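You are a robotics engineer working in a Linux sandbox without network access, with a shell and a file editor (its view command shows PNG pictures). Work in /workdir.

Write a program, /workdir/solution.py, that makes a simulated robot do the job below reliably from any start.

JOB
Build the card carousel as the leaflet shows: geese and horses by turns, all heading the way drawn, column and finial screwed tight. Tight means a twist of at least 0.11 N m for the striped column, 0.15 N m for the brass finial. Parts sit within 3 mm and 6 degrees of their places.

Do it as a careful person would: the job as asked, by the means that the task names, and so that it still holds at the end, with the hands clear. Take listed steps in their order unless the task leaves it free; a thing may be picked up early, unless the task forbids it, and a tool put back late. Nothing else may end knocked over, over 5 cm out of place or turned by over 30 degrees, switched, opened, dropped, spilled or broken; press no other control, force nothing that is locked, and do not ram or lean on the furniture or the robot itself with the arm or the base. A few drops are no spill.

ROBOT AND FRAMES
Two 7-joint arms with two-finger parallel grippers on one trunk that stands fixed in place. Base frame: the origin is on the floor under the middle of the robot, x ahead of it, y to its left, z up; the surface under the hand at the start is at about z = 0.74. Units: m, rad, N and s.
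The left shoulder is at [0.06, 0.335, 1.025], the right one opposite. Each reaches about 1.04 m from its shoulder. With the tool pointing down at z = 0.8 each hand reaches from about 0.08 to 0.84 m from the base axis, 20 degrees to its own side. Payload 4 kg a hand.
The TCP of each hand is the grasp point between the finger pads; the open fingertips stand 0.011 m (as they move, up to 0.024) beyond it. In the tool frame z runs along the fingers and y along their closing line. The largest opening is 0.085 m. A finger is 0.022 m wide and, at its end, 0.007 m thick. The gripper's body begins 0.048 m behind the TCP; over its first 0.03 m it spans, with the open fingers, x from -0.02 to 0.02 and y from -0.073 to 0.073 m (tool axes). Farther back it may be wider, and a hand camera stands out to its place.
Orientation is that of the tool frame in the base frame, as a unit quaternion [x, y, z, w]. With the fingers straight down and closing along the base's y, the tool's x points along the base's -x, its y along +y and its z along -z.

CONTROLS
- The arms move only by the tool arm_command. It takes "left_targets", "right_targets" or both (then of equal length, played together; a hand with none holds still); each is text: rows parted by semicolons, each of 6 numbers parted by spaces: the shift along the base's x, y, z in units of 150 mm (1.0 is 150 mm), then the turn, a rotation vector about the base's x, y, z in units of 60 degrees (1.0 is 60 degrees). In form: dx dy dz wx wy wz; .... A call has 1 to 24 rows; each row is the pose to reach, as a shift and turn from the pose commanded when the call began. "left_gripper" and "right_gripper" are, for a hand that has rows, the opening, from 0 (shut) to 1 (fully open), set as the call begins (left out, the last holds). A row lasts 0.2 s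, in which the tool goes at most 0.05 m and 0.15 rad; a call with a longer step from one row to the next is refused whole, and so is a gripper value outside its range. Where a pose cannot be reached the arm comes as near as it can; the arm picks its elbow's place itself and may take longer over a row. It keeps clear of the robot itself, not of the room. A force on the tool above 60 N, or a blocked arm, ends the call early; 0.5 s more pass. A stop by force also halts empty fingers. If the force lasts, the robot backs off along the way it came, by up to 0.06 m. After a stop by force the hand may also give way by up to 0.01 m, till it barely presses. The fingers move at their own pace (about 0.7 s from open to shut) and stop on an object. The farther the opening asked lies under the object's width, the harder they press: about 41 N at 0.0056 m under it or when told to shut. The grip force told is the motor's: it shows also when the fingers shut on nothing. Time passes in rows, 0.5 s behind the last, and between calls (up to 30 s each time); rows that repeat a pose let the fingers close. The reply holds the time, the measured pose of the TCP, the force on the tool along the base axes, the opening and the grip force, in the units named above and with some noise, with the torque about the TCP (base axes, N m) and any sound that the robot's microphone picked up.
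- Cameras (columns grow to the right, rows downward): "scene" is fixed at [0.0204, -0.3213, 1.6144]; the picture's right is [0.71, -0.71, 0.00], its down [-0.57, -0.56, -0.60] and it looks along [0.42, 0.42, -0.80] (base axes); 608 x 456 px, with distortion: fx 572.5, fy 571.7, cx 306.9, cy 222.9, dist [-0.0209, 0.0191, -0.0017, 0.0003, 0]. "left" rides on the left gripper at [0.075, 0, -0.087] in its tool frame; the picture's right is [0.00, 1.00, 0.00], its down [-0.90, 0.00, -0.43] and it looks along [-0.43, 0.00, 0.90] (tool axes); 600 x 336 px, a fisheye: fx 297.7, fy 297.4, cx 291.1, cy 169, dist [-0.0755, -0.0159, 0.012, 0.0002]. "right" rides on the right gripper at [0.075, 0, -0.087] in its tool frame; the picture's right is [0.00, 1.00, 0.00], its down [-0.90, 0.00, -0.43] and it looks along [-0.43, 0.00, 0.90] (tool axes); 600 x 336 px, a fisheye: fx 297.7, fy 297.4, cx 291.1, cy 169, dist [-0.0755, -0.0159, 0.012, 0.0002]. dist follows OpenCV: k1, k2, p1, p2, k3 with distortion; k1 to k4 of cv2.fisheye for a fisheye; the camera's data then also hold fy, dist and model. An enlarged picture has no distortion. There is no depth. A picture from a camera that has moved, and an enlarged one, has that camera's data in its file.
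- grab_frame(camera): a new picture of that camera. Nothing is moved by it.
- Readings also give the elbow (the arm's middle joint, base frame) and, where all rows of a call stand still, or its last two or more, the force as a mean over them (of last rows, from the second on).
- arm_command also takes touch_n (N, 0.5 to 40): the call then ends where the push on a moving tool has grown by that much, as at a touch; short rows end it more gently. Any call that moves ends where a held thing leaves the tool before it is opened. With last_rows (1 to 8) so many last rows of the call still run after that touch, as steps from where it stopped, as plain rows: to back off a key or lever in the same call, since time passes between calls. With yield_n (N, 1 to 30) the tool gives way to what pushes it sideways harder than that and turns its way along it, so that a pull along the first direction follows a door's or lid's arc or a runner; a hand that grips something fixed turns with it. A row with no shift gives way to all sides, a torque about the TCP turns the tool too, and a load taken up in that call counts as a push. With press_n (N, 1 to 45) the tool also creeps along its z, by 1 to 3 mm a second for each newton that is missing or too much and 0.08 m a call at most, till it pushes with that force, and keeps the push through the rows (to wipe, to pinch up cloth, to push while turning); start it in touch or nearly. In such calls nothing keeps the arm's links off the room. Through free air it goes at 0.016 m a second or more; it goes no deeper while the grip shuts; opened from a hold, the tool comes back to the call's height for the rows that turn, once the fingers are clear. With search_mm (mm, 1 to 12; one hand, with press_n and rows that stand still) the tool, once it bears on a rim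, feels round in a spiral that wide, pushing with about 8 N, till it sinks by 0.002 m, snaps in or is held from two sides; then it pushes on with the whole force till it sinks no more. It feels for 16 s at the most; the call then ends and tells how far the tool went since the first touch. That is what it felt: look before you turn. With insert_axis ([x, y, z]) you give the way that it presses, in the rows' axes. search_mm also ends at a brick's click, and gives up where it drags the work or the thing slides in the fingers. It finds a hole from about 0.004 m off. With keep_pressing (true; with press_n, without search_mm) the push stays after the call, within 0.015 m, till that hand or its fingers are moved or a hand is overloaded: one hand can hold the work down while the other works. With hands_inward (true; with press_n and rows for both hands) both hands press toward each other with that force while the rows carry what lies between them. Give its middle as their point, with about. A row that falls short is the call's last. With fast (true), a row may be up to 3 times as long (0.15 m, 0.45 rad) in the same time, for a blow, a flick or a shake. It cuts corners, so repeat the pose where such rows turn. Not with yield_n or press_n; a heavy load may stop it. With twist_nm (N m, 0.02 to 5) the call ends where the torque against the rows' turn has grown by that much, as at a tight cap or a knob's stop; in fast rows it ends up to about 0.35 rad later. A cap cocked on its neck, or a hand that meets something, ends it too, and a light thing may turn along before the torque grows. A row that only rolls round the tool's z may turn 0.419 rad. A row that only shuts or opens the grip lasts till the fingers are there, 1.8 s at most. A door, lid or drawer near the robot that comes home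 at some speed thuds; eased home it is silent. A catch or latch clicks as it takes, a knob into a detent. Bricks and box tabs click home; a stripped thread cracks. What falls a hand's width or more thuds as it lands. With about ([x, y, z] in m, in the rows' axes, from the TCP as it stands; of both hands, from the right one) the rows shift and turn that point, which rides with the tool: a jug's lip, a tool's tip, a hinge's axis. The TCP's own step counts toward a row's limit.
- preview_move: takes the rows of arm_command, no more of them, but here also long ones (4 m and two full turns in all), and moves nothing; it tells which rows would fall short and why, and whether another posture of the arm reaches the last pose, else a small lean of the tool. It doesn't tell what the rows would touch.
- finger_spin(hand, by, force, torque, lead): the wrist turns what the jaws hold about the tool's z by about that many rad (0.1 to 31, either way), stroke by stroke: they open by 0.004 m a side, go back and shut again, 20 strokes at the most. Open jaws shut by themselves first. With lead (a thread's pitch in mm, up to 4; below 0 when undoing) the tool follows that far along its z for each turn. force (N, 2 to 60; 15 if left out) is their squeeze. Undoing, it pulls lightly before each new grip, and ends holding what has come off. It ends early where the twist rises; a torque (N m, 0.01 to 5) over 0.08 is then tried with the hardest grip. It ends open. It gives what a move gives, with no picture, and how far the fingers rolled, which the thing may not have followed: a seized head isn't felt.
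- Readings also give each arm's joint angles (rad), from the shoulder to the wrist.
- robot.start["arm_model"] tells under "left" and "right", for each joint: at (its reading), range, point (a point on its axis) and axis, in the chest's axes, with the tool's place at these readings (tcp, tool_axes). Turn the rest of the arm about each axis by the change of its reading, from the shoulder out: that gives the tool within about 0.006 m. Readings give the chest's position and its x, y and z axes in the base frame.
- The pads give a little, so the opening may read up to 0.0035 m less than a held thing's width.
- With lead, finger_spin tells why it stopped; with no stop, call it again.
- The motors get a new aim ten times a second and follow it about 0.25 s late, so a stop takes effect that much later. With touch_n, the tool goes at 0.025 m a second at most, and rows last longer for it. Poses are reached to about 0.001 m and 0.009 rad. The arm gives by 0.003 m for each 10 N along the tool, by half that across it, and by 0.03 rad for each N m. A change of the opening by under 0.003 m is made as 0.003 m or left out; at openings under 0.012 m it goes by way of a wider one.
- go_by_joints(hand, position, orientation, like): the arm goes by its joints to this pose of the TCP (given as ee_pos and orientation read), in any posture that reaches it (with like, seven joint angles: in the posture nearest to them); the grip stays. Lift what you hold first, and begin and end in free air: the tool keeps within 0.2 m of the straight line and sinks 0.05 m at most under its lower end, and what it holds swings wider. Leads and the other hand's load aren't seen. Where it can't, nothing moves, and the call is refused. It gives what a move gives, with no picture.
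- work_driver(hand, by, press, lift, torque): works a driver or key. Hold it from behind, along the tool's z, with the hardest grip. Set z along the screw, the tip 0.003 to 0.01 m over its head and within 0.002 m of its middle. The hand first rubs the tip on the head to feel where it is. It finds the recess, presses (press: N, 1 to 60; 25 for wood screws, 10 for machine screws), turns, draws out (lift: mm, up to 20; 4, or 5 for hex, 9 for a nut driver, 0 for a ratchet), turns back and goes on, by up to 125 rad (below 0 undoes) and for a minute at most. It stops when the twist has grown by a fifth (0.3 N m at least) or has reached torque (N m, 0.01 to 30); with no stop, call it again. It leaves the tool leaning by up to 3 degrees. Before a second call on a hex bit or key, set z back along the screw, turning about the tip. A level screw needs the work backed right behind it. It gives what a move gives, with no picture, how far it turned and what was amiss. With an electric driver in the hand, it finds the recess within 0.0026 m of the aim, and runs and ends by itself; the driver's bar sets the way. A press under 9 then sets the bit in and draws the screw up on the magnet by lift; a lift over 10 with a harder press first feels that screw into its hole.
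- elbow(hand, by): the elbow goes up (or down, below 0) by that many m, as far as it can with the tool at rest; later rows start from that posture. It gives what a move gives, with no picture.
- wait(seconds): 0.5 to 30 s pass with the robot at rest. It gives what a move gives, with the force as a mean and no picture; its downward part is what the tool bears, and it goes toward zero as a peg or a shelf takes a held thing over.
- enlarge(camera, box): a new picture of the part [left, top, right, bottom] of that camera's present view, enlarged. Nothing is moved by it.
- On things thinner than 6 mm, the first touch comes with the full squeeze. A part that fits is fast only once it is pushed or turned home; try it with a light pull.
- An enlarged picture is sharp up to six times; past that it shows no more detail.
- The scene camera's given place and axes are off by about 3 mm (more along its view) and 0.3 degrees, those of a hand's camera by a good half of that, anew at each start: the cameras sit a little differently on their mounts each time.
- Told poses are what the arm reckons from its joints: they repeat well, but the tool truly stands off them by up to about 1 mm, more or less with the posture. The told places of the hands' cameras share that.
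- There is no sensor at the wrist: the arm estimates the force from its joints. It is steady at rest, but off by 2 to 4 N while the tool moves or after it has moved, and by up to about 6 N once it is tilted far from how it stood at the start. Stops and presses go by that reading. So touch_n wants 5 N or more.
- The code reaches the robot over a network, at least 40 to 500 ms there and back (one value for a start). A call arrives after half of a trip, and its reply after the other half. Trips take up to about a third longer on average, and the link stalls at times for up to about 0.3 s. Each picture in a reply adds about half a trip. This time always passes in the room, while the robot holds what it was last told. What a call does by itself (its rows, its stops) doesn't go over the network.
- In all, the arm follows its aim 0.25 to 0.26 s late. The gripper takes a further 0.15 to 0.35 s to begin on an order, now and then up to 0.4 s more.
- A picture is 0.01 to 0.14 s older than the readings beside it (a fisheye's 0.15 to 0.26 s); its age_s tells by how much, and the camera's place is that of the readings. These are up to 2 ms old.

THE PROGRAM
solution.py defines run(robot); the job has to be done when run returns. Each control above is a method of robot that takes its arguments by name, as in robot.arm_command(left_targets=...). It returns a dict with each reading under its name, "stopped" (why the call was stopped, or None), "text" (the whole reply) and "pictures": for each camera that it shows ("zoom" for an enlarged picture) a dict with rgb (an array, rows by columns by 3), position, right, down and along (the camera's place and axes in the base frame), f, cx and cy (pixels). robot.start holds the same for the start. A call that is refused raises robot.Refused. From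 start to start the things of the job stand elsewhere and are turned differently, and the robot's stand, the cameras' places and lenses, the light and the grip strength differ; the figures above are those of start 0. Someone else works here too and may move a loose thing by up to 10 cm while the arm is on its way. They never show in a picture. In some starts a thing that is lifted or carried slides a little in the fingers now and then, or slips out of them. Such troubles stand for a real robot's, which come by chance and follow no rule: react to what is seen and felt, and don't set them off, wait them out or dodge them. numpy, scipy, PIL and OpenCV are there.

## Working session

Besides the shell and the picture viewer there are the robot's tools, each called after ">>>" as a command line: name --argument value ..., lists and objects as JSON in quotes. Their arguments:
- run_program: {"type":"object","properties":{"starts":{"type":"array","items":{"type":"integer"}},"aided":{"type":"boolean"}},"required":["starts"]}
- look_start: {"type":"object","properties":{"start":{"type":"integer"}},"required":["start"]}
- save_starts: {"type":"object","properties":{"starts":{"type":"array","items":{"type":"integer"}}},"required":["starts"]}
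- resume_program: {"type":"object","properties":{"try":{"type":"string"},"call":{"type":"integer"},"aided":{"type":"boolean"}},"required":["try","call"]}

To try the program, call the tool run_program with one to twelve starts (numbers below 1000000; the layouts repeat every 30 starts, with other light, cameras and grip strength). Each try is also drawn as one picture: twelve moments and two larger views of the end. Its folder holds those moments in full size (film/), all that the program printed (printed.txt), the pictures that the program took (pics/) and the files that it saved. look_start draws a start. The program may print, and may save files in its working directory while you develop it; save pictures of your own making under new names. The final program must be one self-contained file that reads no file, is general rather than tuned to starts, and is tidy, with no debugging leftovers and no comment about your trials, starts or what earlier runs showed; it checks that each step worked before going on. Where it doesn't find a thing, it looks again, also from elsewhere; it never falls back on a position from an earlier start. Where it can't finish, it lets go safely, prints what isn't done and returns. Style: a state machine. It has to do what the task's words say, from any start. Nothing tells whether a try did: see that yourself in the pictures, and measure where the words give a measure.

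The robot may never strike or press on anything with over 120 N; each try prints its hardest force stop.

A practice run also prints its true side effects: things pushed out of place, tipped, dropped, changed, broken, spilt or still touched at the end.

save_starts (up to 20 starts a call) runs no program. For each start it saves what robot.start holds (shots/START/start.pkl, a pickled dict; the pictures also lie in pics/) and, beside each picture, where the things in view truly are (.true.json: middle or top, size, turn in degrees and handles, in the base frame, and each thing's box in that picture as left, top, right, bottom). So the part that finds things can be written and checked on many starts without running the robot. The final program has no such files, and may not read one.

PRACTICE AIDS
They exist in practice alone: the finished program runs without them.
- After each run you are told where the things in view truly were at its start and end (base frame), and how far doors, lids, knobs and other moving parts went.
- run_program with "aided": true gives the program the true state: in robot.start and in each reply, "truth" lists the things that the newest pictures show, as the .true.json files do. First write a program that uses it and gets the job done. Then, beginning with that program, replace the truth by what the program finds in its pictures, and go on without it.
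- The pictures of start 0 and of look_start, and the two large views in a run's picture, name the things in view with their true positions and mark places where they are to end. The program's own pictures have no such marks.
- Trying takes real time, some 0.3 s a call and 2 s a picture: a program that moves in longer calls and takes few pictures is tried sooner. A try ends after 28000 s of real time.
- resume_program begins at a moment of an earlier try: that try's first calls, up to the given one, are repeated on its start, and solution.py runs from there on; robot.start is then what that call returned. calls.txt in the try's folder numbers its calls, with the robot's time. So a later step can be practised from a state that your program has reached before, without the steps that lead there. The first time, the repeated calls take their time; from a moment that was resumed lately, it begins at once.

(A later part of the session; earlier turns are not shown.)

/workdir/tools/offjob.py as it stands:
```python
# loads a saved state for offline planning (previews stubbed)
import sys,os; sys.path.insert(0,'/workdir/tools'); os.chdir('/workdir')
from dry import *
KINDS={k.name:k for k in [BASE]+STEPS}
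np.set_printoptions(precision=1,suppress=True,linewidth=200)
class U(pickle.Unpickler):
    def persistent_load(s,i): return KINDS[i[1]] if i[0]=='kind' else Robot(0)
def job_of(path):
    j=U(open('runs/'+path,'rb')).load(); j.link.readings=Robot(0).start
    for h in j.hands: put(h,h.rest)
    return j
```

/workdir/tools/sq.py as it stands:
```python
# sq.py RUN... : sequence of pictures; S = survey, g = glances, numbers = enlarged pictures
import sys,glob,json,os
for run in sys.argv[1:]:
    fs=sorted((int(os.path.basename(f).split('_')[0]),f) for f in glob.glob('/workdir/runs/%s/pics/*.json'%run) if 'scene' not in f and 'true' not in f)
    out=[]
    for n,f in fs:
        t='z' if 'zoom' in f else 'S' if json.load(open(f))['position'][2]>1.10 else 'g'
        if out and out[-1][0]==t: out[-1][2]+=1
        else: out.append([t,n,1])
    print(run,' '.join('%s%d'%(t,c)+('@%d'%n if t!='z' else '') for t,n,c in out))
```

View /workdir/runs/088_start157/film.png

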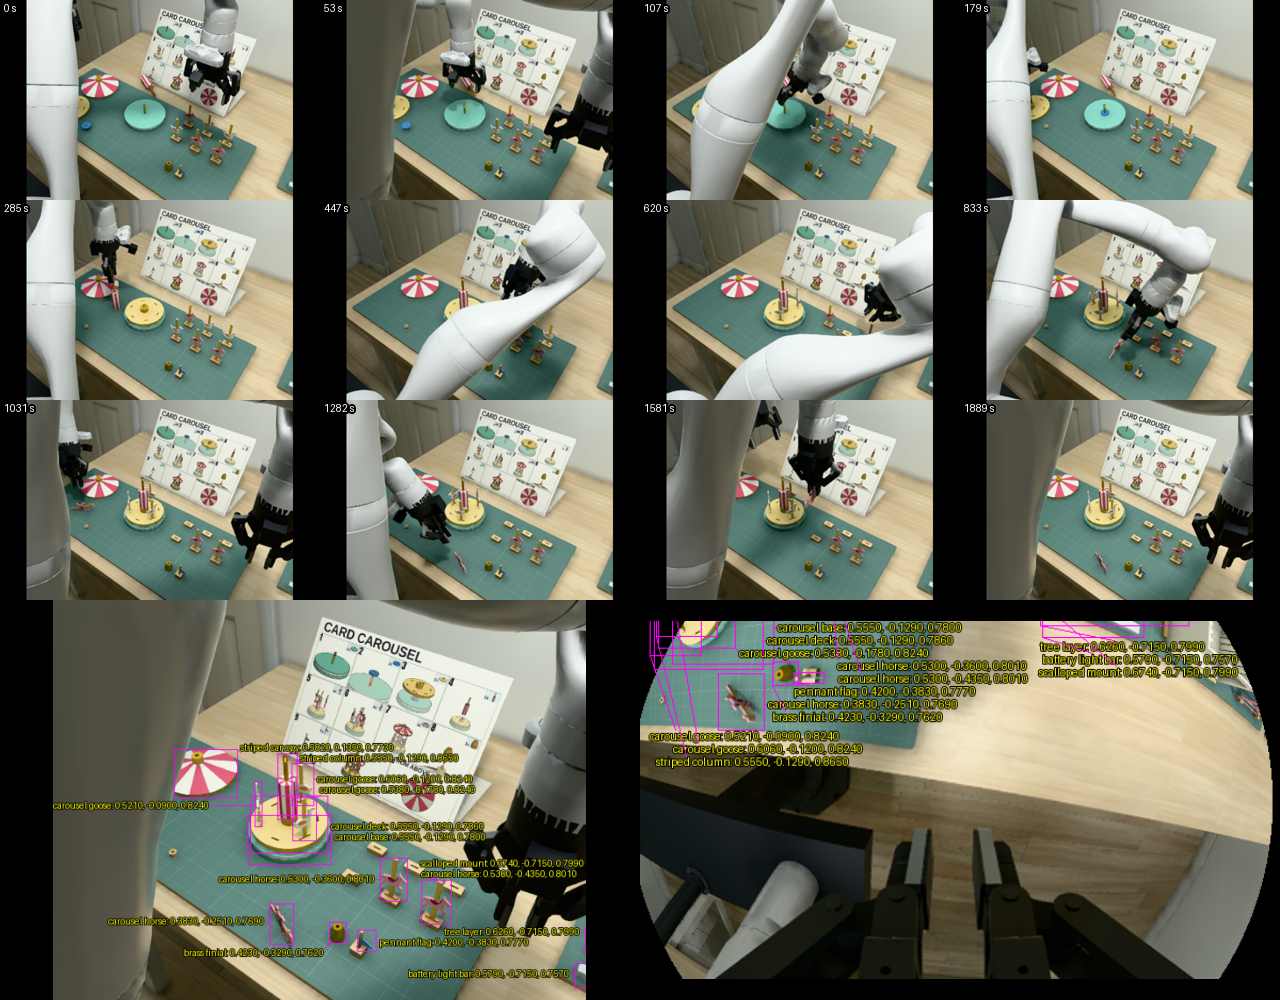

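```bash
cd /workdir; ls runs/088_start157 | head; ls runs/088_start157/pics | wc -l; head -3 runs/088_start157/calls.txt; cat src/40_plan.py
```

```text
calls.txt
film
film.png
pics
printed.txt
solution.py
488
1 0.1 s preview_move
2 5.7 s arm_command
3 7.3 s arm_command


# ---------------------------------------------------------------- plans

HOVER = 25 * MM
PINCH_DEPTH = 3 * MM  # how much deeper than planned the fingers go down to a flat part, unless they meet the floor
ALOFT = 1.14  # a height at which a hand is well above all that stands on the table


def cheapest(options, further_cost, confirm, tries=40):
    """Of options (cost, ...), the one whose cost plus its further cost is least and that is confirmed, or None.

    Further costs are worked out only as far as is needed, and so many options are put to the test at the most.
    """
    heap = [(cost, k, False, option) for k, (cost, *option) in enumerate(options)]
    heapify(heap)
    while heap and heap[0][0] < np.inf and tries:
        cost, k, complete, option = heappop(heap)
        if not complete:
            heappush(heap, (cost + further_cost(*option), k, True, option))
        elif confirm(*option):
            return (cost, *option)
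        tries -= complete
    return None


def tightness(gap, least, easy):
    """The cost of passing something at this distance."""
    return np.inf if gap < least else 2 * max(0.0, (easy - gap) / (easy - least)) ** 2


def detour(hand, pose):
    return 0.5 * np.linalg.norm(pose.p - hand.pose.p, axis=-1) + 0.04 * turn_between(pose, hand.pose)


def likeness(tool, other):
    """1 if the fingertips are at much the same places with both poses, 2 if all of the hand is, else 0."""
    tips = fingertip_reach(0) * EZ
    near = np.linalg.norm(tool.point(tips) - other.point(tips)) < 10 * MM
    in_line = abs(dot(tool.R[:, 1], other.R[:, 1])) > np.cos(20 * DEG)
    return (2 if turn_between(tool, other) < 20 * DEG else 1) if near and in_line else 0


def over(tool, opening, top, margin=HOVER):
    """The tool's pose drawn back from a thing with this top, till the fingers are above it by the margin."""
    lowest = tool.point(np.concatenate(finger_surfaces(opening)))[:, 2].min()
    return tool.shifted((top + margin - lowest) * way_out(tool))


class Pilot:
    """Moves the hands through free air, one at a time and with the other one out of the way."""

    def __init__(self, hands, room):
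        self.hands, self.room = hands, room

    def other(self, hand):
        return self.hands[hand is self.hands[0]]

    def bulk(self, hand):
        """Points on the hand and on what it holds, in the tool's axes."""
        points, load = hand_surface(round(hand.width, 3)), self.room.load_of(hand)
        return np.concatenate([points, load.pose(Pose()).point(load.part.kind.surface)]) if load else points

    def reaches(self, hand, pose, *onward):
        """Whether the arm gets to this pose, and from there straight to the onward ones."""
        self.make_ready(hand)
        return any(hand.can_follow(hand.way(hand.pose, pose, straighten=share), *onward) for share in (0, 1))

    def travel(self, hand, goal, opening=None):
        self.make_ready(hand)
        if opening and abs(hand.width - opening) > 2 * MM:
            hand.grip(opening)
        self.go(hand, goal)

    def make_ready(self, hand):
        """Parks the other hand, and this one too if its wrist has flipped over."""
        self.park(self.other(hand))
        if hand.joints[5] < 0:
            self.park(hand)

    def park(self, hand):
        """Takes the hand to its rest, where there is room to get an arm out of an odd posture.

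        A load waits over the mat, so that it is not lost if it slips.
        """
        berth = hand.rest.shifted([0.07, -0.24 * hand.sense, 0]) if self.room.load_of(hand) else hand.rest
        if np.linalg.norm(hand.pose.p - berth.p) > 10 * MM:
            self.go(hand, berth)
        if np.abs(hand.joints - EASY_POSTURE).max() > 1.5:
            if berth is not hand.rest:
                self.go(hand, hand.rest)
            hand.swing(hand.rest, EASY_POSTURE)

    def go(self, hand, goal):
        """Up, across and down to the goal."""
        points = self.bulk(hand)
        if min(self.room.gap(goal.shifted(rise * EZ).point(points)) for rise in np.arange(0, 0.1, 0.015)) < 2 * MM:
            raise Trouble(f"no room for the {hand.side} hand")
        route = self.route(hand, goal)
        if not route:
            self.disentangle(hand)
            route = self.route(hand, goal)
        if not route:
            raise Trouble(f"no clear way for the {hand.side} hand")
        way = hand.way(*route)
        if way.p[0, 2] > hand.pose.p[2] + 0.1 * MM:
            hand.move(way[0])
            way = hand.way(hand.pose, *route[1:])
        hand.follow(way)
        if way.p[-1, 2] > goal.p[2] + 0.1 * MM:
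            hand.move(goal)

    def route(self, hand, goal):
        """The arguments of the lowest and straightest way across that is clear and within reach, or None."""
        start, points = hand.pose, self.bulk(hand)
        aside = heading(bearing(goal.p - start.p) + np.pi / 2)
        bows = [(0.0, 0 * EZ, 0), (0.2, 0 * EZ, 1), (0.5, 0.08 * EZ, 1), (0.9, 0.16 * EZ, 1)]
        bows += [(0.2 + 4 * abs(k), k * aside, 0.5) for k in (-0.2, -0.1, 0.1, 0.2)]
        options = [(4 * rise + cost, *(Pose(at_height(p.p, max(p.p[2], min(start.p[2], goal.p[2]) + rise)), p.R)
                                       for p in (start, goal)), bow, straighten)
                   for rise in np.arange(0, 0.3, 0.02) for cost, bow, straighten in bows]

        def further_cost(*option):
            way = hand.way(*option)
            effort = hand.effort(way, 1.3).max()
            clear = effort < np.inf and all(
                pose.point(points)[:, 2].min() > MAT_Z + 10 * MM and self.room.gap(pose.point(points)) > 14 * MM
                for pose in [way[0]] + thinned(way, 0.02, 0.1))
            return 0.3 * effort if clear else np.inf

        choice = cheapest(options, further_cost, lambda *option: hand.can_follow(hand.way(*option), goal))
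        return choice and choice[1:]

    @staticmethod
    def disentangle(hand):
        """Frees an arm that finds no way on from where it is: by the joints it goes aloft, then over its rest."""
        shifts = grid(0.06, 0.12 * EX, 0.12 * EY)
        poses = [Pose(at_height(hand.pose.p + shift, ALOFT), tool_axes(yaw))
                 for shift in shifts for yaw in degrees(0, 360, 45)]
        costs = hand.effort(Pose.stack(poses), 1.3) + 8 * detour(hand, Pose.stack(poses))
        if cheapest(zip(costs, poses), lambda pose: 0, lambda pose: hand.swing(pose, hand.joints)):
            hand.swing(Pose(at_height(hand.rest.p, ALOFT), hand.rest.R), EASY_POSTURE)


class Planner:
    """Chooses hands, grips, places and viewpoints that the arms reach with room to spare."""

    def __init__(self, pilot):
        self.pilot, self.hands, self.room = pilot, pilot.hands, pilot.room
        self.random = np.random.default_rng(0)
        self.doubt = 0.0  # how readily the cheapest choice is passed over

    def choose(self, options, further_cost, confirm):
        return cheapest([(cost - self.doubt * self.random.gumbel(), *option) for cost, *option in options],
                        further_cost, confirm)

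    def access(self, part, pose, grip):
        """The cost of bringing an open hand down to a part at this pose, and away again."""
        on_shaft = not (part.kind.foot or pose.toppled) and level_distance(pose.p, self.room.carousel.p) < 10 * MM
        without = [part] + (self.room.mounted() if on_shaft else [])
        tool = pose @ grip.tool
        points = tool.point(hand_surface(grip.opening))
        if self.room.over_floor(points) < -0.3 * MM:
            return np.inf
        gap = min(self.room.gap(points + rise * way_out(tool), without) for rise in (0, 0.015, 0.035, 0.06))
        bumps = sum(likeness(tool, bump) for bump in self.room.bumps)
        return tightness(gap, 0.5 * MM, 14 * MM) + 2 * MM / (gap + 0.1 * MM) + 1.5 * bumps

    def place(self, hand, part, grip, places, previews=40):
        """The best of the places (cost, pose) for a part that is held like this, as (cost, pose)."""
        tools = Pose.stack([pose for _, pose in places]) @ grip.tool
        rise = np.clip(part.kind.mouth + 40 * MM - places[0][1].p[2], 0.1 if part.kind in FIGURES else 0.05, 0.1) * EZ
        effort = np.maximum(hand.effort(tools), hand.effort(tools.shifted(rise)))
        if part.kind.foot:
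            effort[tools.R[:, 2, 2] > -np.cos(50 * DEG)] = np.inf  # the camera would be too low to see the seat

        def confirm(pose):
            return not previews or self.pilot.reaches(hand, pose.shifted(rise) @ grip.tool, pose @ grip.tool)

        return cheapest([(cost + e, pose) for (cost, pose), e in zip(places, effort)],
                        lambda pose: self.access(part, pose, grip), confirm, max(previews, 1))

    def transfer(self, part, places):
        """The best way to take a part to one of the places, as (cost, hand, grip); None if there is none."""
        def further_cost(hand, grip):
            cost = self.access(part, part.pose, grip)
            place = cost < np.inf and self.place(hand, part, grip, places, previews=0)
            return cost + place[0] if place else np.inf

        def confirm(hand, grip):
            tool = part.pose @ grip.tool
            return (self.pilot.reaches(hand, over(tool, grip.opening, part.top, 2 * HOVER), tool)
                    and self.place(hand, part, grip, places, previews=3))

        choices = part.kind.lying_grips if part.lying else part.kind.grips
        if not places or not choices:
            return None
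        tools, options = Pose.stack([part.pose @ grip.tool for grip in choices]), []
        for hand in self.hands:
            costs = np.maximum(hand.effort(tools), hand.effort(tools.shifted(0.08 * EZ))) + 0.3 * detour(hand, tools)
            options += [(cost + grip.dislike, hand, grip) for cost, grip in zip(costs, choices)]
        return self.choose(options, further_cost, confirm)

    def way_stations(self, part):
        """Places on the mat for a part that cannot go to its seat in one grip: upright, or else laid handily."""
        kind = part.kind
        spots = [] if kind.foot else self.room.free_spots(part, kind.radius + 30 * MM)[:14]
        drop = 13 * MM if kind is WASHER else 0.0  # leaning fingers reach below it
        places = [(0.02 * k, Pose(spot + drop * EZ).spun(yaw))
                  for k, spot in enumerate(spots) for yaw in degrees(0, 360, 20)]
        floor = MAT_Z + 2 * MM + (PINCH_DEPTH if kind.foot else 0.0)
        for spot in self.room.free_spots(part, kind.size + 20 * MM)[:12] if part.lying else []:
            for pose in [pose for pose in kind.fallen(30 * DEG, (floor,)) if pose.lean > 70 * DEG]:
                steep = Pose(spot, tool_axes(bearing(pose.R[:, 2]), -45 * DEG))
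                cramped = tightness(self.room.gap(steep.point(hand_surface(20 * MM)), [part]), 4 * MM, 20 * MM)
                effort = min(hand.effort(steep) for hand in self.hands)
                places.append((2.5 + cramped + effort, pose.shifted(at_height(spot, 0))))
        return places

    def turning(self, parts, angle):
        """The best way to turn one of these mounted parts about the carousel's axis, as (cost, hand, part, grip)."""
        def poses(part, grip):
            tool = part.pose @ grip.tool
            arc = [tool.turned(a * EZ, self.room.carousel.p) for a in np.linspace(0, angle, 9)]
            return [over(tool, grip.opening, part.top)] + arc

        return self.choose([(grip.dislike + hand.effort(Pose.stack(poses(part, grip))).max(), hand, part, grip)
                            for hand in self.hands for part in parts for grip in part.kind.grips
                            if part.kind.foot or not grip.dislike],
                           lambda hand, part, grip: self.access(part, part.pose, grip),
                           lambda hand, part, grip: self.pilot.reaches(hand, *poses(part, grip)))

    def viewpoint(self, hands, target, size, part=None, unlike=None, yaws=degrees(0, 360, 15), tilts=(-15, 0, 12, 25)):
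        """The best hand and pose from which to look at the target point, as (cost, hand, pose).

        It suits the part, if one is given, and differs well from the view given as unlike.
        """
        def further_cost(hand, pose):
            sight_line = line((pose @ CAMERA).p, target, 24)[:-2, 0]
            hidden = 1.0 if part and self.room.gap(sight_line, [part]) < 8 * MM else 0.0
            return hidden + tightness(self.room.gap(pose.point(self.pilot.bulk(hand))), 15 * MM, 30 * MM)

        sight = CAMERA.R @ unit([0, -0.14, 1])
        poses = [Pose(target, tool_axes(yaw, tilt * DEG)) @ Pose(-CAMERA.p - (size + 0.16 + farther) * sight)
                 for yaw in yaws for tilt in tilts for farther in (0, 0.05)]
        stacked = Pose.stack(poses)
        costs = 2 * np.linalg.norm(stacked.p - target, axis=1)
        if part:
            _, across, along = np.abs((stacked.R @ sight) @ part.pose.R).T
            costs += 6 * np.maximum(0, along - np.cos(28 * DEG)) ** 0.5
            if part.kind.period == 2 * np.pi:
                costs += (2 if unlike else 4) * np.maximum(0, 0.6 - across)
        if unlike:
            costs += 30 * np.maximum(0, (stacked.R @ sight) @ unit(target - unlike.eye) - np.cos(35 * DEG))
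        return self.choose([(cost, hand, pose) for hand in hands
                            for cost, pose in zip(costs + hand.effort(stacked) + detour(hand, stacked), poses)],
                           further_cost, self.pilot.reaches)

    def sighting(self, axes, target):
        """A pose from which the target point is seen past the load, with these axes if that can be."""
        hand, points = self.room.load.hand, self.pilot.bulk(self.room.load.hand)
        ahead, aside = (0.03, 0.45) if self.room.load.part.kind.radius > 40 * MM else (-0.12, 0.25)
        poses = [Pose(target, axes).spun(yaw) @ Pose(-CAMERA.p - distance * sight) for yaw in degrees(-90, 91, 30)
                 for sight in unit([(ahead, aside, 1), (ahead, -aside, 1)])
                 for distance in np.arange(0.13, 0.36, 0.015)]
        stacked = Pose.stack(poses)
        costs = (hand.effort(stacked) + 0.3 * detour(hand, stacked) + 1.5 * turn_between(stacked, Pose(R=axes))
                 + 8 * np.linalg.norm((stacked @ CAMERA).p - target, axis=1))
        return self.choose(zip(costs, poses),
                           lambda pose: tightness(self.room.gap(pose.point(points)), 18 * MM, 25 * MM),
                           lambda pose: self.pilot.reaches(hand, pose))

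    def station(self, hand, camera, tilt):
        """A pose with the camera at this point, turned as nearly away from the robot as the arm likes."""
        options = [(0.15 * yaw ** 2, Pose(camera, tool_axes(np.pi + yaw, tilt)) @ Pose(-CAMERA.p))
                   for yaw in degrees(-60, 61, 15)]
        return cheapest(options, hand.effort, lambda pose: self.pilot.reaches(hand, pose))
```

```bash
cd /workdir && awk '{print $1,$2,$4}' runs/088_start157/calls.txt | awk '$2>640' | awk '{ if ($3==p) n++; else { if (p!="") printf "%s@%s:%s x%d; ", f, t, substr(p,1,4), n; p=$3; n=1; f=$1; t=int($2)} } END {print ""}' | fold -w 200 | head -40; python tools/sq.py 088_start157 | tail -c 1500; cat tools/zs.py | head -30
```

```text
433@643:arm_ x2; 435@645:enla x1; 436@646:prev x1; 437@648:arm_ x1; 438@648:enla x1; 439@648:grab x1; 440@651:arm_ x1; 441@652:grab x1; 442@653:arm_ x1; 443@654:grab x1; 444@656:arm_ x3; 447@659:prev 
x2; 449@663:arm_ x1; 450@663:enla x2; 452@665:prev x2; 454@671:arm_ x2; 456@675:enla x1; 457@677:prev x2; 459@683:arm_ x2; 461@688:enla x1; 462@688:prev x2; 464@694:arm_ x2; 466@699:enla x1; 467@703:p
rev x3; 470@706:arm_ x1; 471@706:enla x1; 472@707:arm_ x4; 476@713:prev x3; 479@718:arm_ x3; 482@722:prev x1; 483@725:arm_ x1; 484@725:prev x2; 486@729:arm_ x1; 487@729:grab x1; 488@729:prev x2; 490@7
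32:arm_ x1; 491@732:grab x1; 492@732:prev x2; 494@735:arm_ x1; 495@735:grab x1; 496@735:prev x2; 498@738:arm_ x1; 499@738:grab x1; 500@738:prev x1; 501@741:arm_ x1; 502@742:prev x2; 504@744:arm_ x2; 5
06@746:grab x1; 507@747:prev x2; 509@750:arm_ x1; 510@750:grab x1; 511@750:prev x2; 513@752:arm_ x1; 514@752:grab x1; 515@753:prev x2; 517@756:arm_ x1; 518@756:grab x1; 519@781:prev x2; 521@785:arm_ x
1; 522@785:enla x1; 523@786:prev x2; 525@791:arm_ x2; 527@794:enla x1; 528@800:prev x2; 530@802:arm_ x2; 532@803:enla x1; 533@804:prev x2; 535@809:arm_ x2; 537@811:enla x1; 538@833:prev x2; 540@834:ar
m_ x1; 541@835:prev x1; 542@838:arm_ x1; 543@838:enla x1; 544@840:arm_ x5; 549@849:prev x2; 551@851:arm_ x3; 554@855:grab x1; 555@858:arm_ x1; 556@858:grab x1; 557@860:arm_ x1; 558@860:grab x1; 559@86
2:arm_ x3; 562@866:prev x1; 563@870:arm_ x1; 564@877:go_b x1; 565@877:prev x2; 567@881:arm_ x1; 568@881:enla x1; 569@881:prev x2; 571@887:arm_ x2; 573@889:enla x1; 574@900:prev x1; 575@905:arm_ x1; 57
6@905:prev x3; 579@907:arm_ x1; 580@907:prev x1; 581@912:arm_ x1; 582@912:enla x1; 583@915:arm_ x6; 589@927:prev x1; 590@929:arm_ x2; 592@933:prev x2; 594@937:arm_ x1; 595@937:enla x1; 596@937:prev x2
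; 598@943:arm_ x1; 599@943:enla x1; 600@948:prev x1; 601@952:arm_ x1; 602@953:prev x4; 606@959:arm_ x1; 607@959:enla x1; 608@962:arm_ x6; 614@974:prev x1; 615@978:arm_ x1; 616@979:prev x2; 618@982:arm
_ x1; 619@983:enla x1; 620@983:prev x2; 622@989:arm_ x1; 623@989:enla x1; 624@993:prev x1; 625@998:arm_ x1; 626@998:prev x3; 629@1000:arm_ x1; 630@1000:prev x1; 631@1006:arm_ x2; 633@1007:enla x1; 634
@1010:arm_ x6; 640@1022:prev x2; 642@1024:arm_ x1; 643@1025:enla x1; 644@1025:prev x2; 646@1031:arm_ x2; 648@1033:enla x1; 649@1039:prev x1; 650@1043:arm_ x1; 651@1043:prev x2; 653@1044:arm_ x1; 654@1
045:prev x1; 655@1049:arm_ x1; 656@1049:enla x1; 657@1051:arm_ x5; 662@1060:prev x2; 664@1063:arm_ x1; 665@1063:grab x1; 666@1066:arm_ x1; 667@1066:grab x1; 668@1068:arm_ x1; 669@1068:grab x1; 670@107
0:arm_ x1; 671@1070:grab x1; 672@1072:arm_ x1; 673@1072:grab x1; 674@1074:arm_ x3; 677@1078:prev x2; 679@1081:arm_ x1; 680@1081:enla x1; 681@1082:prev x2; 683@1087:arm_ x1; 684@1087:enla x1; 685@1097:
prev x3; 688@1102:arm_ x1; 689@1102:prev x2; 691@1107:arm_ x1; 692@1108:enla x1; 693@1111:arm_ x6; 699@1123:prev x1; 700@1129:arm_ x2; 702@1130:prev x2; 704@1133:arm_ x1; 705@1133:enla x1; 706@1134:pr
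ev x2; 708@1140:arm_ x2; 710@1141:enla x1; 711@1146:prev x3; 714@1151:arm_ x1; 715@1151:prev x2; 717@1157:arm_ x2; 719@1158:enla x1; 720@1161:arm_ x6; 726@1173:prev x1; 727@1178:arm_ x1; 728@1178:prev
 x2; 730@1182:arm_ x1; 731@1182:enla x1; 732@1182:prev x2; 734@1185:arm_ x1; 735@1185:enla x1; 736@1190:prev x3; 739@1192:arm_ x1; 740@1192:prev x1; 741@1193:arm_ x3; 744@1197:enla x1; 745@1200:arm_ x
6; 751@1212:prev x2; 753@1214:arm_ x3; 756@1220:enla x1; 757@1220:prev x2; 759@1225:arm_ x1; 760@1225:enla x1; 761@1231:prev x2; 763@1233:arm_ x1; 764@1233:prev x1; 765@1236:arm_ x1; 766@1236:enla x1;
 767@1237:arm_ x5; 772@1247:prev x2; 774@1248:arm_ x1; 775@1248:grab x1; 776@1251:arm_ x1; 777@1251:grab x1; 778@1253:arm_ x1; 779@1253:grab x1; 780@1256:arm_ x3; 783@1259:prev x2; 785@1263:arm_ x1; 7
86@1263:enla x1; 787@1263:prev x2; 789@1269:arm_ x1; 790@1269:enla x1; 791@1282:prev x3; 794@1284:arm_ x1; 795@1284:prev x1; 796@1285:arm_ x4; 800@1296:enla x1; 801@1299:arm_ x6; 807@1311:prev x2; 809
@1313:arm_ x3; 812@1317:enla x1; 813@1317:prev x2; 815@1323:arm_ x2; 817@1324:enla x1; 818@1329:prev x2; 820@1332:arm_ x1; 821@1332:prev x1; 822@1336:arm_ x1; 823@1336:prev x2; 825@1340:arm_ x2; 827@1
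342:grab x1; 828@1342:prev x2; 830@1345:arm_ x1; 831@1345:grab x1; 832@1345:prev x2; 834@1347:arm_ x1; 835@1347:grab x1; 836@1348:prev x2; 838@1350:arm_ x1; 839@1350:grab x1; 840@1351:prev x1; 841@135
4:arm_ x1; 842@1354:prev x2; 844@1356:arm_ x2; 846@1358:grab x1; 847@1359:prev x2; 849@1361:arm_ x1; 850@1362:grab x1; 851@1362:prev x2; 853@1364:arm_ x1; 854@1364:grab x1; 855@1365:prev x2; 857@1367:
arm_ x1; 858@1367:grab x1; 859@1391:prev x2; 861@1395:arm_ x1; 862@1395:enla x1; 863@1395:prev x2; 865@1401:arm_ x2; 867@1404:enla x1; 868@1410:prev x2; 870@1416:arm_ x2; 872@1418:enla x1; 873@1418:pr
ev x2; 875@1421:arm_ x1; 876@1421:enla x1; 877@1426:prev x2; 879@1428:arm_ x1; 880@1429:prev x1; 881@1431:arm_ x1; 882@1432:prev x2; 884@1435:arm_ x1; 885@1436:grab x1; 886@1436:prev x2; 888@1438:arm_
 x1; 889@1438:grab x1; 890@1438:prev x2; 892@1440:arm_ x1; 893@1441:grab x1; 894@1441:prev x2; 896@1443:arm_ x1; 897@1443:grab x1; 898@1444:prev x1; 899@1447:arm_ x1; 900@1447:prev x2; 902@1450:arm_ x
1; 903@1450:grab x1; 904@1450:prev x2; 906@1453:arm_ x1; 907@1453:grab x1; 908@1453:prev x2; 910@1455:arm_ x1; 911@1455:grab x1; 912@1456:prev x2; 914@1459:arm_ x1; 915@1459:grab x1; 916@1482:prev x2;
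 918@1485:arm_ x1; 919@1485:enla x1; 920@1485:prev x2; 922@1491:arm_ x1; 923@1491:enla x1; 924@1497:prev x2; 926@1500:arm_ x1; 927@1500:enla x1; 928@1500:prev x2; 930@1506:arm_ x1; 931@1506:enla x1; 9
32@1512:prev x2; 934@1514:arm_ x1; 935@1515:prev x1; 936@1518:arm_ x1; 937@1518:enla x1; 938@1520:arm_ x5; 943@1529:prev x1; 944@1532:arm_ x1; 945@1532:prev x1; 946@1534:arm_ x1; 947@1535:prev x2; 949
@1538:arm_ x1; 950@1539:grab x1; 951@1539:prev x2; 953@1542:arm_ x1; 954@1542:grab x1; 955@1542:prev x2; 957@1545:arm_ x1; 958@1545:grab x1; 959@1545:prev x2; 961@1548:arm_ x1; 962@1548:grab x1; 963@1
548:prev x2; 965@1551:arm_ x1; 966@1551:grab x1; 967@1551:prev x2; 969@1554:arm_ x1; 970@1554:grab x1; 971@1555:prev x2; 973@1557:arm_ x1; 974@1557:grab x1; 975@1558:prev x2; 977@1560:arm_ x1; 978@156
0:grab x1; 979@1562:prev x2; 981@1567:arm_ x2; 983@1570:enla x1; 984@1570:prev x2; 986@1576:arm_ x2; 988@1580:enla x1; 989@1587:prev x1; 990@1591:arm_ x1; 991@1592:prev x3; 994@1596:arm_ x1; 995@1596:
grab x1; 996@1596:prev x2; 998@1598:arm_ x1; 999@1598:grab x1; 1000@1599:prev x2; 1002@1601:arm_ x1; 1003@1601:grab x1; 1004@1601:prev x2; 1006@1604:arm_ x1; 1007@1604:grab x1; 1008@1604:prev x2; 1010
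@1607:arm_ x1; 1011@1607:grab x1; 1012@1608:prev x2; 1014@1610:arm_ x1; 1015@1610:grab x1; 1016@1610:prev x2; 1018@1613:arm_ x1; 1019@1613:grab x1; 1020@1613:prev x2; 1022@1615:arm_ x1; 1023@1615:grab
 x1; 1024@1617:prev x2; 1026@1623:arm_ x1; 1027@1623:enla x1; 1028@1624:prev x2; 1030@1629:arm_ x2; 1032@1634:enla x1; 1033@1640:prev x1; 1034@1645:arm_ x1; 1035@1645:prev x3; 1038@1649:arm_ x1; 1039@
1649:grab x1; 1040@1649:prev x2; 1042@1651:arm_ x1; 1043@1652:grab x1; 1044@1652:prev x2; 1046@1654:arm_ x1; 1047@1654:grab x1; 1048@1655:prev x2; 1050@1657:arm_ x1; 1051@1657:grab x1; 1052@1657:prev 
x2; 1054@1660:arm_ x1; 1055@1661:grab x1; 1056@1661:prev x2; 1058@1663:arm_ x1; 1059@1663:grab x1; 1060@1664:prev x2; 1062@1666:arm_ x1; 1063@1666:grab x1; 1064@1667:prev x2; 1066@1668:arm_ x1; 1067@1
669:grab x1; 1068@1671:prev x2; 1070@1676:arm_ x1; 1071@1676:enla x1; 1072@1677:prev x2; 1074@1682:arm_ x2; 1076@1688:enla x1; 1077@1693:prev x1; 1078@1699:arm_ x1; 1079@1699:prev x3; 1082@1703:arm_ x
1; 1083@1703:grab x1; 1084@1704:prev x2; 1086@1706:arm_ x1; 1087@1706:grab x1; 1088@1707:prev x2; 1090@1709:arm_ x1; 1091@1709:grab x1; 1092@1709:prev x2; 1094@1712:arm_ x1; 1095@1712:grab x1; 1096@17
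12:prev x2; 1098@1715:arm_ x1; 1099@1715:grab x1; 1100@1716:prev x2; 1102@1718:arm_ x1; 1103@1718:grab x1; 1104@1719:prev x2; 1106@1721:arm_ x1; 1107@1721:grab x1; 1108@1722:prev x2; 1110@1723:arm_ x1
088_start157 S1@0 g1@0 S8@10 z18 g3@137 z9 g3@189 z7 g3@235 z6 g3@273 z9 g3@380 z8 g3@431 z8 g3@485 z6 S8@536 z5 g3@605 z12 g5@720 z12 g3@833 z5 S8@886 z4 S8@946 z5 S8@1012 z2 S8@1058 z2 S8@1102 z2 S8@1147 z2 S8@1193 z2 S8@1238 z2 g3@1284
# zs.py RUN first last [size] : contact sheet of the enlarged pictures of a run
import sys; sys.path.insert(0,'/workdir/tools')
from off import *
run,a,b=sys.argv[1],int(sys.argv[2]),int(sys.argv[3]); size=int(sys.argv[4]) if len(sys.argv)>4 else 240
ims=[]
for n,f in sorted((int(os.path.basename(f).split('_')[0]),f) for f in glob.glob('runs/%s/pics/*_zoom.png'%run)):
    if a<=n<=b:
        im=cv2.resize(cv2.imread(f),(size,size),interpolation=cv2.INTER_AREA); cv2.putText(im,str(n),(3,16),0,.6,(0,255,255),2); ims.append(im)
sheet(ims,min(len(ims),1680//size),size)
```

```bash
cd /workdir && cat src/35_room.py
```

```text
# ---------------------------------------------------------------- the room

def on_sheet(*places):
    """Points of the leaflet, from millimetres to the right of its middle and up from its foot."""
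    return np.array([(up * np.sin(LEAFLET_LEAN), -right, up * np.cos(LEAFLET_LEAN)) for right, up in places]) * MM


def sectors(first):
    """Points in every other sector of the striped disc that the leaflet shows."""
    return on_sheet(*[(127 + 24 * np.cos(a), 50 + 24 * np.sin(a)) for a in degrees(first, 360, 60)])


def mat_border(margin):
    """Points along the mat's long sides and along its ends, outside it by the margin."""
    x, y = MAT_HALF + margin
    return (np.concatenate([line((s * x, -y, 0), (s * x, y, 0), 10)[:, 0] for s in (-1, 1)]),
            np.concatenate([line((-x, s * y, 0), (x, s * y, 0), 6)[:, 0] for s in (-1, 1)]))


MAT_PATCHES = ([Patch("green", points, 0.9) for points in mat_border(-6 * MM)]
               + [Patch("green", points, wanted=False) for points in mat_border(6 * MM)])
LEAFLET_PATCHES = [Patch("red", sectors(15), 0.8), Patch("white wood", sectors(45), 0.8),
                   Patch("red pink", on_sheet((-24, 59), (51, 152)), 0.6),
                   Patch("yellow green", on_sheet((-24, 30), (-151, 115), (-50, 115), (51, 115)), 0.7),
                   Patch("white wood", on_sheet(*[(right, up) for right in (-195, -108, 30, 190) for up in (16, 90)]))]
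LEAFLET = Prism(0, LEAFLET_LENGTH, half=(30 * MM, LEAFLET_HALF_WIDTH), x=30 * MM)
SHEET = Pose(R=turn(LEAFLET_LEAN * EY))
BESIDE_THE_MAT = [(Pose(side * (MAT_HALF[1] + 0.37) * EY), Prism(0, 0.12, half=(0.4, 0.3))) for side in (-1, 1)]
FAR = 50 * MM
LOW_FLOORS = ((MAT_Z + TABLE_Z) / 2, MAT_Z + 8 * MM)  # under a part that has fallen, flat or propped
HIGH_FLOORS = {BASE: BASE_TOP, DECK: DECK_TOP + 2 * MM, CANOPY: CANOPY_TOP - 26 * MM}  # the same on the carousel


@dataclass(eq=False)
class Part:
    kind: Kind
    pose: Pose = None      # None while it has not been seen
    mounted: bool = False  # put into its seat
    turned: float = 0.0    # down its thread
    tight: bool = False
    checked: bool = False  # seen to sit in its seat

    @property
    def middle(self):
        return self.pose.point(self.kind.middle)

    @property
    def top(self):
        return self.pose.point(self.kind.surface)[:, 2].max()

    @property
    def lying(self):
        return self.pose.toppled

    @property
    def sunk(self):
        """How far it has gone down its thread."""
        return self.kind.thread * np.clip(self.turned / self.kind.home, 0, 1)

    def turn_by(self, angle):
        self.turned += angle
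        self.pose = Pose(at_height(self.pose.p, self.kind.seat + self.kind.thread - self.sunk), self.pose.R)


@dataclass
class Load:
    """A part in a hand."""
    hand: Hand
    part: Part
    grip: Grip
    source: Pose       # where it was taken from
    goal: Pose = None  # where it is being put

    @property
    def taken_lying(self):
        return self.source.toppled

    @property
    def slim(self):
        """Whether the hand's camera sees a bare pole or edge, which tells little of how far away it is."""
        return self.part.kind is FLAG or self.part.kind in FIGURES and abs(self.grip.tool.R[1, 1]) > 0.7

    def pose(self, tool=None):
        """Where the part is, or would be with the tool at this pose."""
        return (tool or self.hand.pose) @ self.grip.tool.inverse()

    def place_at(self, pose, tool=None):
        """Notes that the part is at this pose."""
        self.grip = replace(self.grip, tool=pose.inverse() @ (tool or self.hand.pose))


class Room:
    """Where everything is thought to be."""

    def __init__(self):
        self.parts = [Part(BASE, mounted=True, checked=True)] + [Part(kind) for kind in STEPS]
        self.mat = self.leaflet = None
        self.carousel = Pose()  # on its axis at z = 0, turned as the deck is
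        self.holders = []       # each with its pose
        self.load = None
        self.leads = []      # further poses at which the survey may have seen the sought part
        self.left_at = None  # where that part has left the hand
        self.blanks = []     # points at which it was not found
        self.bumps = []      # poses that a hand could not get down to

    def mounted(self, *kinds):
        return [part for part in self.parts if part.mounted and (part.kind in kinds or not kinds)]

    def loose(self, kind):
        return [part for part in self.parts if part.kind is kind and not part.mounted]

    def to_do(self):
        """The kinds of the parts that are not yet in their places, in the leaflet's order."""
        return [part.kind for part in self.parts if not part.checked]

    def in_the_way(self, part):
        """Whether the part, in its seat, keeps the hands from a figure that is not in its place."""
        return part.kind in (CANOPY, FINIAL) and any(kind in FIGURES for kind in self.to_do())

    def load_of(self, hand):
        return self.load if self.load and self.load.hand is hand else None

    def add_to_carousel(self, part, pose):
        part.pose, part.mounted = pose, True
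        if part.kind is DECK:
            self.carousel = Pose(self.carousel.p, pose.R)

    def move_carousel(self, pose):
        for part in self.mounted():
            part.pose = pose @ self.carousel.inverse() @ (part.pose or Pose(part.kind.seat * EZ))
        self.carousel = pose

    def on_mat(self, points, margin=0.0):
        return (np.abs(self.mat.inverse().point(points)[..., :2]) < MAT_HALF + margin).all(-1)

    def over_floor(self, points):
        """The least height of the points above mat and table."""
        return (points[..., 2] - np.where(self.on_mat(points, 4 * MM), MAT_Z, TABLE_Z)).min()

    def gap(self, points, without=()):
        """The least distance of the points from everything that stands on the table, up to FAR."""
        if self.mat is None:
            return FAR
        points = points[points[:, 2] < TABLE_Z + LEAFLET_LENGTH + FAR]
        low, high = points.min(0, initial=np.inf) - FAR, points.max(0, initial=-np.inf) + FAR
        solids = [(self.leaflet @ SHEET, LEAFLET)] + [(self.mat @ pose, solid) for pose, solid in BESIDE_THE_MAT]
        solids += self.holders if HOLDER_TOP > low[2] else []
        for part in self.standing_about():
            if part not in without and (np.maximum(low - part.middle, part.middle - high) < part.kind.size).all():
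                solids += [(part.pose, solid) for solid in part.kind.solids]
        return min(solid.distance((points - pose.p) @ pose.R).min(initial=FAR) for pose, solid in solids)

    def standing_about(self):
        """The parts that have been seen and are not in a hand."""
        return [part for part in self.parts if part.pose and not (self.load and self.load.part is part)]

    def read(self, survey, sought):
        """Takes from a survey where the mat, the leaflet, the carousel and the loose parts are.

        The larger parts are placed first. The sought part, if there is one, may also have fallen.
        """
        if self.mat is None:
            self.read_furniture(survey)
        self.read_carousel(survey)
        loose = [part for part in self.parts if not part.mounted and not (self.load and self.load.part is part)]
        for part in loose:
            part.pose = None
        for kind in sorted({part.kind for part in loose}, key=lambda kind: (-kind.size, kind.name)):
            lying = kind.fallen(8 * DEG, LOW_FLOORS[:1]) if kind is COLUMN else []
            spotted = self.spot(survey, kind, kind.patches, kind.standing(10 * DEG) + lying, self.on_table)
            for part in loose:
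                if part.kind is kind and part is not sought and spotted:
                    part.pose = spotted.pop(0)[1]
            if sought in loose and sought.kind is kind:
                self.leads = self.leads_for(survey, kind, spotted)
                sought.pose = self.leads.pop(0) if self.leads else None
        if not self.holders:
            self.holders = [self.holder_of(part) for part in self.standing_about() if part.kind.holder]

    def holder_of(self, part):
        return Pose(at_height(part.pose.p, MAT_Z), self.mat.R), part.kind.holder

    def fit_holder_under(self, part):
        """Puts the holder in which a well measured part stands right under it."""
        if part.kind.holder and part.pose.lean < 10 * DEG:
            self.holders = [self.holder_of(part) if level_distance(pose.p, part.pose.p) < 25 * MM else (pose, solid)
                            for pose, solid in self.holders]

    def spot(self, survey, kind, patches, attitudes, region):
        """Where a loose part may be, as (merit, pose), best first; a place that a bulky part takes up counts less."""
        bulky = [(part.pose, solid) for part in self.standing_about() if not part.kind.foot
                 for solid in part.kind.solids]

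        def vacancy(pose):
            points = pose.point(kind.surface)
            taken = np.any([solid.distance((points - at.p) @ at.R) < MM for at, solid in bulky], axis=0)
            return max(1 - 3 * taken.mean(), 0.1)

        found = survey.search(patches, attitudes, region, 30) if attitudes else []
        return sorted([(merit * vacancy(pose), pose) for merit, pose in found if merit > 0.03], key=lambda f: -f[0])

    def leads_for(self, survey, kind, standing):
        """The poses at which to look for the sought part, the likeliest first."""
        def weighed(merit, pose):
            middle = pose.point(kind.middle)
            off = level_distance(middle, self.left_at.point(kind.middle)) if self.left_at else 0.0
            tried = sum(np.linalg.norm(middle - blank) < 15 * MM for blank in self.blanks)
            tried += 2 * sum(np.linalg.norm(middle - other.middle) < 20 * MM for other in self.mounted(*FIGURES))
            return merit * (0.15 + np.exp(-(off / 0.13) ** 2)) * 0.4 ** tried, pose

        def best(found, count):
            return sorted([weighed(*lead) for lead in found], key=lambda lead: -lead[0])[:count]

        found, high_floors = best(standing, 3), [HIGH_FLOORS[part.kind] for part in self.mounted(*HIGH_FLOORS)]
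        for ways in kind.falls:
            fallen = [lead for floors, region in ((LOW_FLOORS, self.on_table), (high_floors, self.on_carousel))
                      for lead in self.spot(survey, kind, kind.lying_patches.get(ways, kind.patches),
                                            kind.fallen((4 if kind.foot else 10) * DEG, floors, ways), region)]
            found += [(merit * (1.0 if self.left_at else 0.25), pose) for merit, pose in best(fallen, 4)]
        leads = [pose for _, pose in sorted(found, key=lambda lead: -lead[0])]
        if not self.left_at or not self.on_carousel(self.left_at.p):
            return leads
        if self.left_at.p[2] < kind.mouth:
            return [self.left_at] + leads
        return leads[:2] + [Pose(at_height(self.left_at.p, high_floors[-1]), self.left_at.R)] + leads[2:]

    def read_furniture(self, survey):
        (mat_merit, mat), = survey.search(MAT_PATCHES, [Pose(MAT_Z * EZ).spun(a) for a in degrees(-12, 13, 1)])
        (merit, leaflet), = survey.search(LEAFLET_PATCHES, [Pose(TABLE_Z * EZ).spun(a) for a in degrees(-20, 21, 1)])
        if min(mat_merit, merit) < 0.05:
            raise Trouble("the mat or the leaflet is not in sight")
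        self.mat, self.leaflet = mat, leaflet

    def fit_leaflet_behind(self, part):
        """Puts the leaflet back as far as a well measured part seems to reach into it."""
        x, y, _ = (self.leaflet @ SHEET).inverse().point(part.pose.point(part.kind.surface)).T
        depth = x[np.abs(y) < LEAFLET_HALF_WIDTH - 20 * MM].max(initial=0.0)
        self.leaflet = self.leaflet @ Pose(min(depth / np.cos(LEAFLET_LEAN), 8 * MM) * EX)

    def read_carousel(self, survey):
        widest = self.widest()
        (merit, axis), = survey.search(widest.patches, [Pose(widest.seat * EZ)], lambda p: self.on_mat(p, -20 * MM))
        if merit < 0.05:
            raise Trouble("the carousel is not in sight")
        self.move_carousel(Pose(at_height(axis.p, 0), self.carousel.R))

    def on_table(self, points):
        """How well a loose part may be at these points: on or near the mat, and before the leaflet."""
        on_plan, on_mat = self.leaflet.inverse().point(points), self.mat.inverse().point(points)
        likely = (on_mat[..., 0] > -MAT_HALF[0] - 0.02) & (np.abs(on_mat[..., 1]) < MAT_HALF[1] + 0.02)
        return (((on_plan[..., 0] < 0) | (np.abs(on_plan[..., 1]) > LEAFLET_HALF_WIDTH))
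                * self.on_mat(points, np.array([0.2, 0.06])) * np.where(likely, 1.0, 0.3))

    def in_the_air(self, part, pose):
        """Whether nothing would bear a part at this pose."""
        points = pose.point(part.kind.surface)
        return points[:, 2].min() > HOLDER_TOP + 6 * MM and self.gap(points, [part]) > 10 * MM

    def on_carousel(self, points):
        return np.linalg.norm((points - self.carousel.p)[..., :2], axis=-1) < BASE_RADIUS + 20 * MM

    def widest(self):
        """The kind of the uppermost disc of the carousel."""
        return self.mounted(BASE, DECK, CANOPY)[-1].kind

    def carousel_shape(self):
        """The outlines of what is seen of the carousel from above, in the frame of its uppermost disc."""
        widest, last = self.widest(), [part.kind for part in self.mounted() if part.kind not in FIGURES][-1]
        shapes = [raised(disc_shape if kind is DECK else kind.shape, kind.seat - widest.seat)
                  for kind in dict.fromkeys([widest, last])]
        if widest is DECK:
            taken = self.riders()
            shapes += [moved(lower_pole_shape if k in taken else slot_shape, seat) for k, seat in enumerate(SEATS)]
        return joined(*shapes)

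    def riders(self):
        """The kinds of the mounted figures, by the numbers of their seats."""
        return {round(bearing(self.carousel.inverse().point(part.pose.p)) / DECK.period) % len(SEATS): part.kind
                for part in self.mounted(*FIGURES)}

    def seats(self, kind):
        """The places in the carousel for the next part of this kind, each with a cost."""
        if kind not in FIGURES:
            on_axis_at = Pose(at_height(self.carousel.p, kind.seat))
            return [(0.5 * abs(a) if kind is FLAG else 0.0, on_axis_at.spun(self.mat.yaw - np.pi / 2 + a))
                    for a in degrees(-180, 180, 15)]
        taken = self.riders()
        return [(0.0, self.carousel.shifted(DECK.seat * EZ) @ seat) for k, seat in enumerate(SEATS)
                if k not in taken and all((other is kind) == ((k - j) % 2 == 0) for j, other in taken.items())]

    def places(self, kind, any_slot):
        """The seats for a part; a figure may, if so told, first be stood in any free slot and either way round."""
        slots = [(1.0, self.carousel.shifted(DECK.seat * EZ) @ seat.spun(flip)) for k, seat in enumerate(SEATS)
                 for flip in (0, np.pi) if kind in FIGURES and any_slot and k not in self.riders()]
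        return self.seats(kind) + slots

    def is_seat(self, kind, pose):
        return any(level_distance(pose.p, seat.p) < 5 * MM and turn_between(pose, seat) < 10 * DEG
                   for _, seat in self.seats(kind))

    def free_spots(self, part, room):
        """Points on the mat with this much room round them: near the carousel first, unless the part is in the way."""
        apart = 0.3 if self.in_the_way(part) else 0.0
        floor = [ring(5 * MM, radius, 16) for radius in np.linspace(0, room - 20 * MM, 4)]
        around = np.concatenate(floor + [rings(12, (80, 55), (125, 55))])
        spots = sorted(self.mat.point(grid(30 * MM, 0.12 * EX, 0.33 * EY)),
                       key=lambda spot: abs(level_distance(spot, self.carousel.p) - apart))
        return [spot for spot in spots if self.gap(spot + around, [part]) > 20 * MM]
```

```bash
cd /workdir && ls runs/088_start157/pics/*_zoom.png | sed 's/.*\///; s/_zoom.png//' | tr '\n' ' '; echo; python tools/zs.py 088_start157 150 290 168; grep -n "def sheet" -A8 tools/off.py; cat tools/field.py
```

```text
052 056 061 065 070 074 082 087 092 096 101 1045 1051 105 1090 1095 110 1135 1140 115 1179 1184 1225 122 1230 1270 1276 132 133 136 151 152 158 162 168 174 184 185 188 202 203 209 214 218 224 234 247 252 257 268 269 272 287 342 343 348 353 358 365 376 379 391 393 398 402 408 414 427 430 442 443 450 457 462 469 481 484 497 498 503 508 514 519 572 577 582 587 594 620 625 634 648 652 660 673 677 687 697 703 711 735 740 748 761 766 776 788 792 801 814 818 824 844 848 859 871 876 922 927 932 936 980 984 989 993 999 
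18:def sheet(ims,cols,size,path='/workdir/out/a.png'):
19-    ims=[cv2.resize(i,(size,size*i.shape[0]//i.shape[1]),interpolation=cv2.INTER_AREA) for i in ims]; ims+=[np.zeros_like(ims[0])]*(-len(ims)%cols)
20-    cv2.imwrite(path,np.vstack([np.hstack(ims[k:k+cols]) for k in range(0,len(ims),cols)]))
# figures dropped among the holders: which grip sites are accessible
from offjob import *
import lib
rnd=np.random.default_rng(int(sys.argv[1]))
up=lambda G:[g for g in G if abs(g.tool.R[2,2])<.02]
steep=lambda G:[g for g in G if abs(g.tool.R[2,2])>.55]
SITES=dict(top=edge_grips(7*MM,92*MM),bar=edge_grips(22*MM,12*MM),tab=up(edge_grips(14*MM,-3*MM))+steep(edge_grips(14*MM,4*MM)),
  tip=up(edge_grips(7*MM,104*MM)),low=steep(edge_grips(7*MM,23*MM)),bar4=up(edge_grips(22*MM,3*MM)),top82=steep(edge_grips(7*MM,82*MM)))
def sites(kind):
    M=[g for g in kind.lying_grips if g.dislike>1.2]
    return dict(top=SITES['top'],bar=SITES['bar'],tab=[g for g in M if g.width==14*MM],side=[g for g in M if g.width!=14*MM],top82=SITES['top82'])
def scene():
    j=setup(int(rnd.integers(30))); room=j.room; n=int(rnd.integers(6))
    if any(p.pose is None for p in room.parts): return scene()
    for kind in STEPS[:3+n+1]:
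        part=min(room.loose(kind),key=lambda p:level_distance(p.pose.p,room.carousel.p))
        if len(room.mounted())<4+n: room.add_to_carousel(part,room.seats(kind)[0][1]); part.checked=True
    src=part.pose.p; kind=part.kind; ways=kind.fallen(5*DEG,(MAT_Z,),ON_A_FACE)
    while True:
        pose=ways[rnd.integers(len(ways))].shifted(at_height(src+rnd.uniform(0,.4)*(room.carousel.p-src),0)+.04*np.append(rnd.normal(size=2),0))
        pts=pose.point(kind.surface); hit=np.any([s.distance((pts-p.p)@p.R)<.001 for p,s in room.holders],axis=0)
        if hit.any():
            z=kind.surface[hit,2]
            if z.min()>55: pose=pose.turned(np.arcsin(.012/z.min())*np.cross(pose.R[:,2],EZ),pose.p)
            if z.min()>.055: pose=pose.turned(np.arcsin(.0125/z.min())*np.cross(pose.R[:,2],EZ),pose.p)
            elif z.max()<.045: pose=pose.turned(-np.arcsin(.0125/(.101-z.max()))*np.cross(pose.R[:,2],EZ),pose.point(.101*EZ))
        pts=pose.point(kind.surface)
        if room.gap(pts,[part])>0 and room.on_mat(pts).all(): part.pose=pose; return j,part,n
if __name__=='__main__':
  R=[]
  for k in range(int(sys.argv[2])):
    j,part,n=scene(); r={}
    for name,G in sites(part.kind).items():
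        T=Pose.stack([part.pose@g.tool for g in G]); e=np.min([np.maximum(h.effort(T),h.effort(T.shifted(.08*EZ))) for h in j.hands],axis=0)
        r[name]=min([c+j.planner.access(part,part.pose,g) for c,g in zip(e,G) if c<np.inf]+[np.inf])
    R.append(r)
    if min(r['top'],r['bar'])>6: print(n,' '.join('%s %.1f'%kv for kv in r.items()),flush=True)
  print(len(R))
```

```bash
cd /workdir && python tools/zs.py 088_start157 514 880 200
```

```text
(no output)
```

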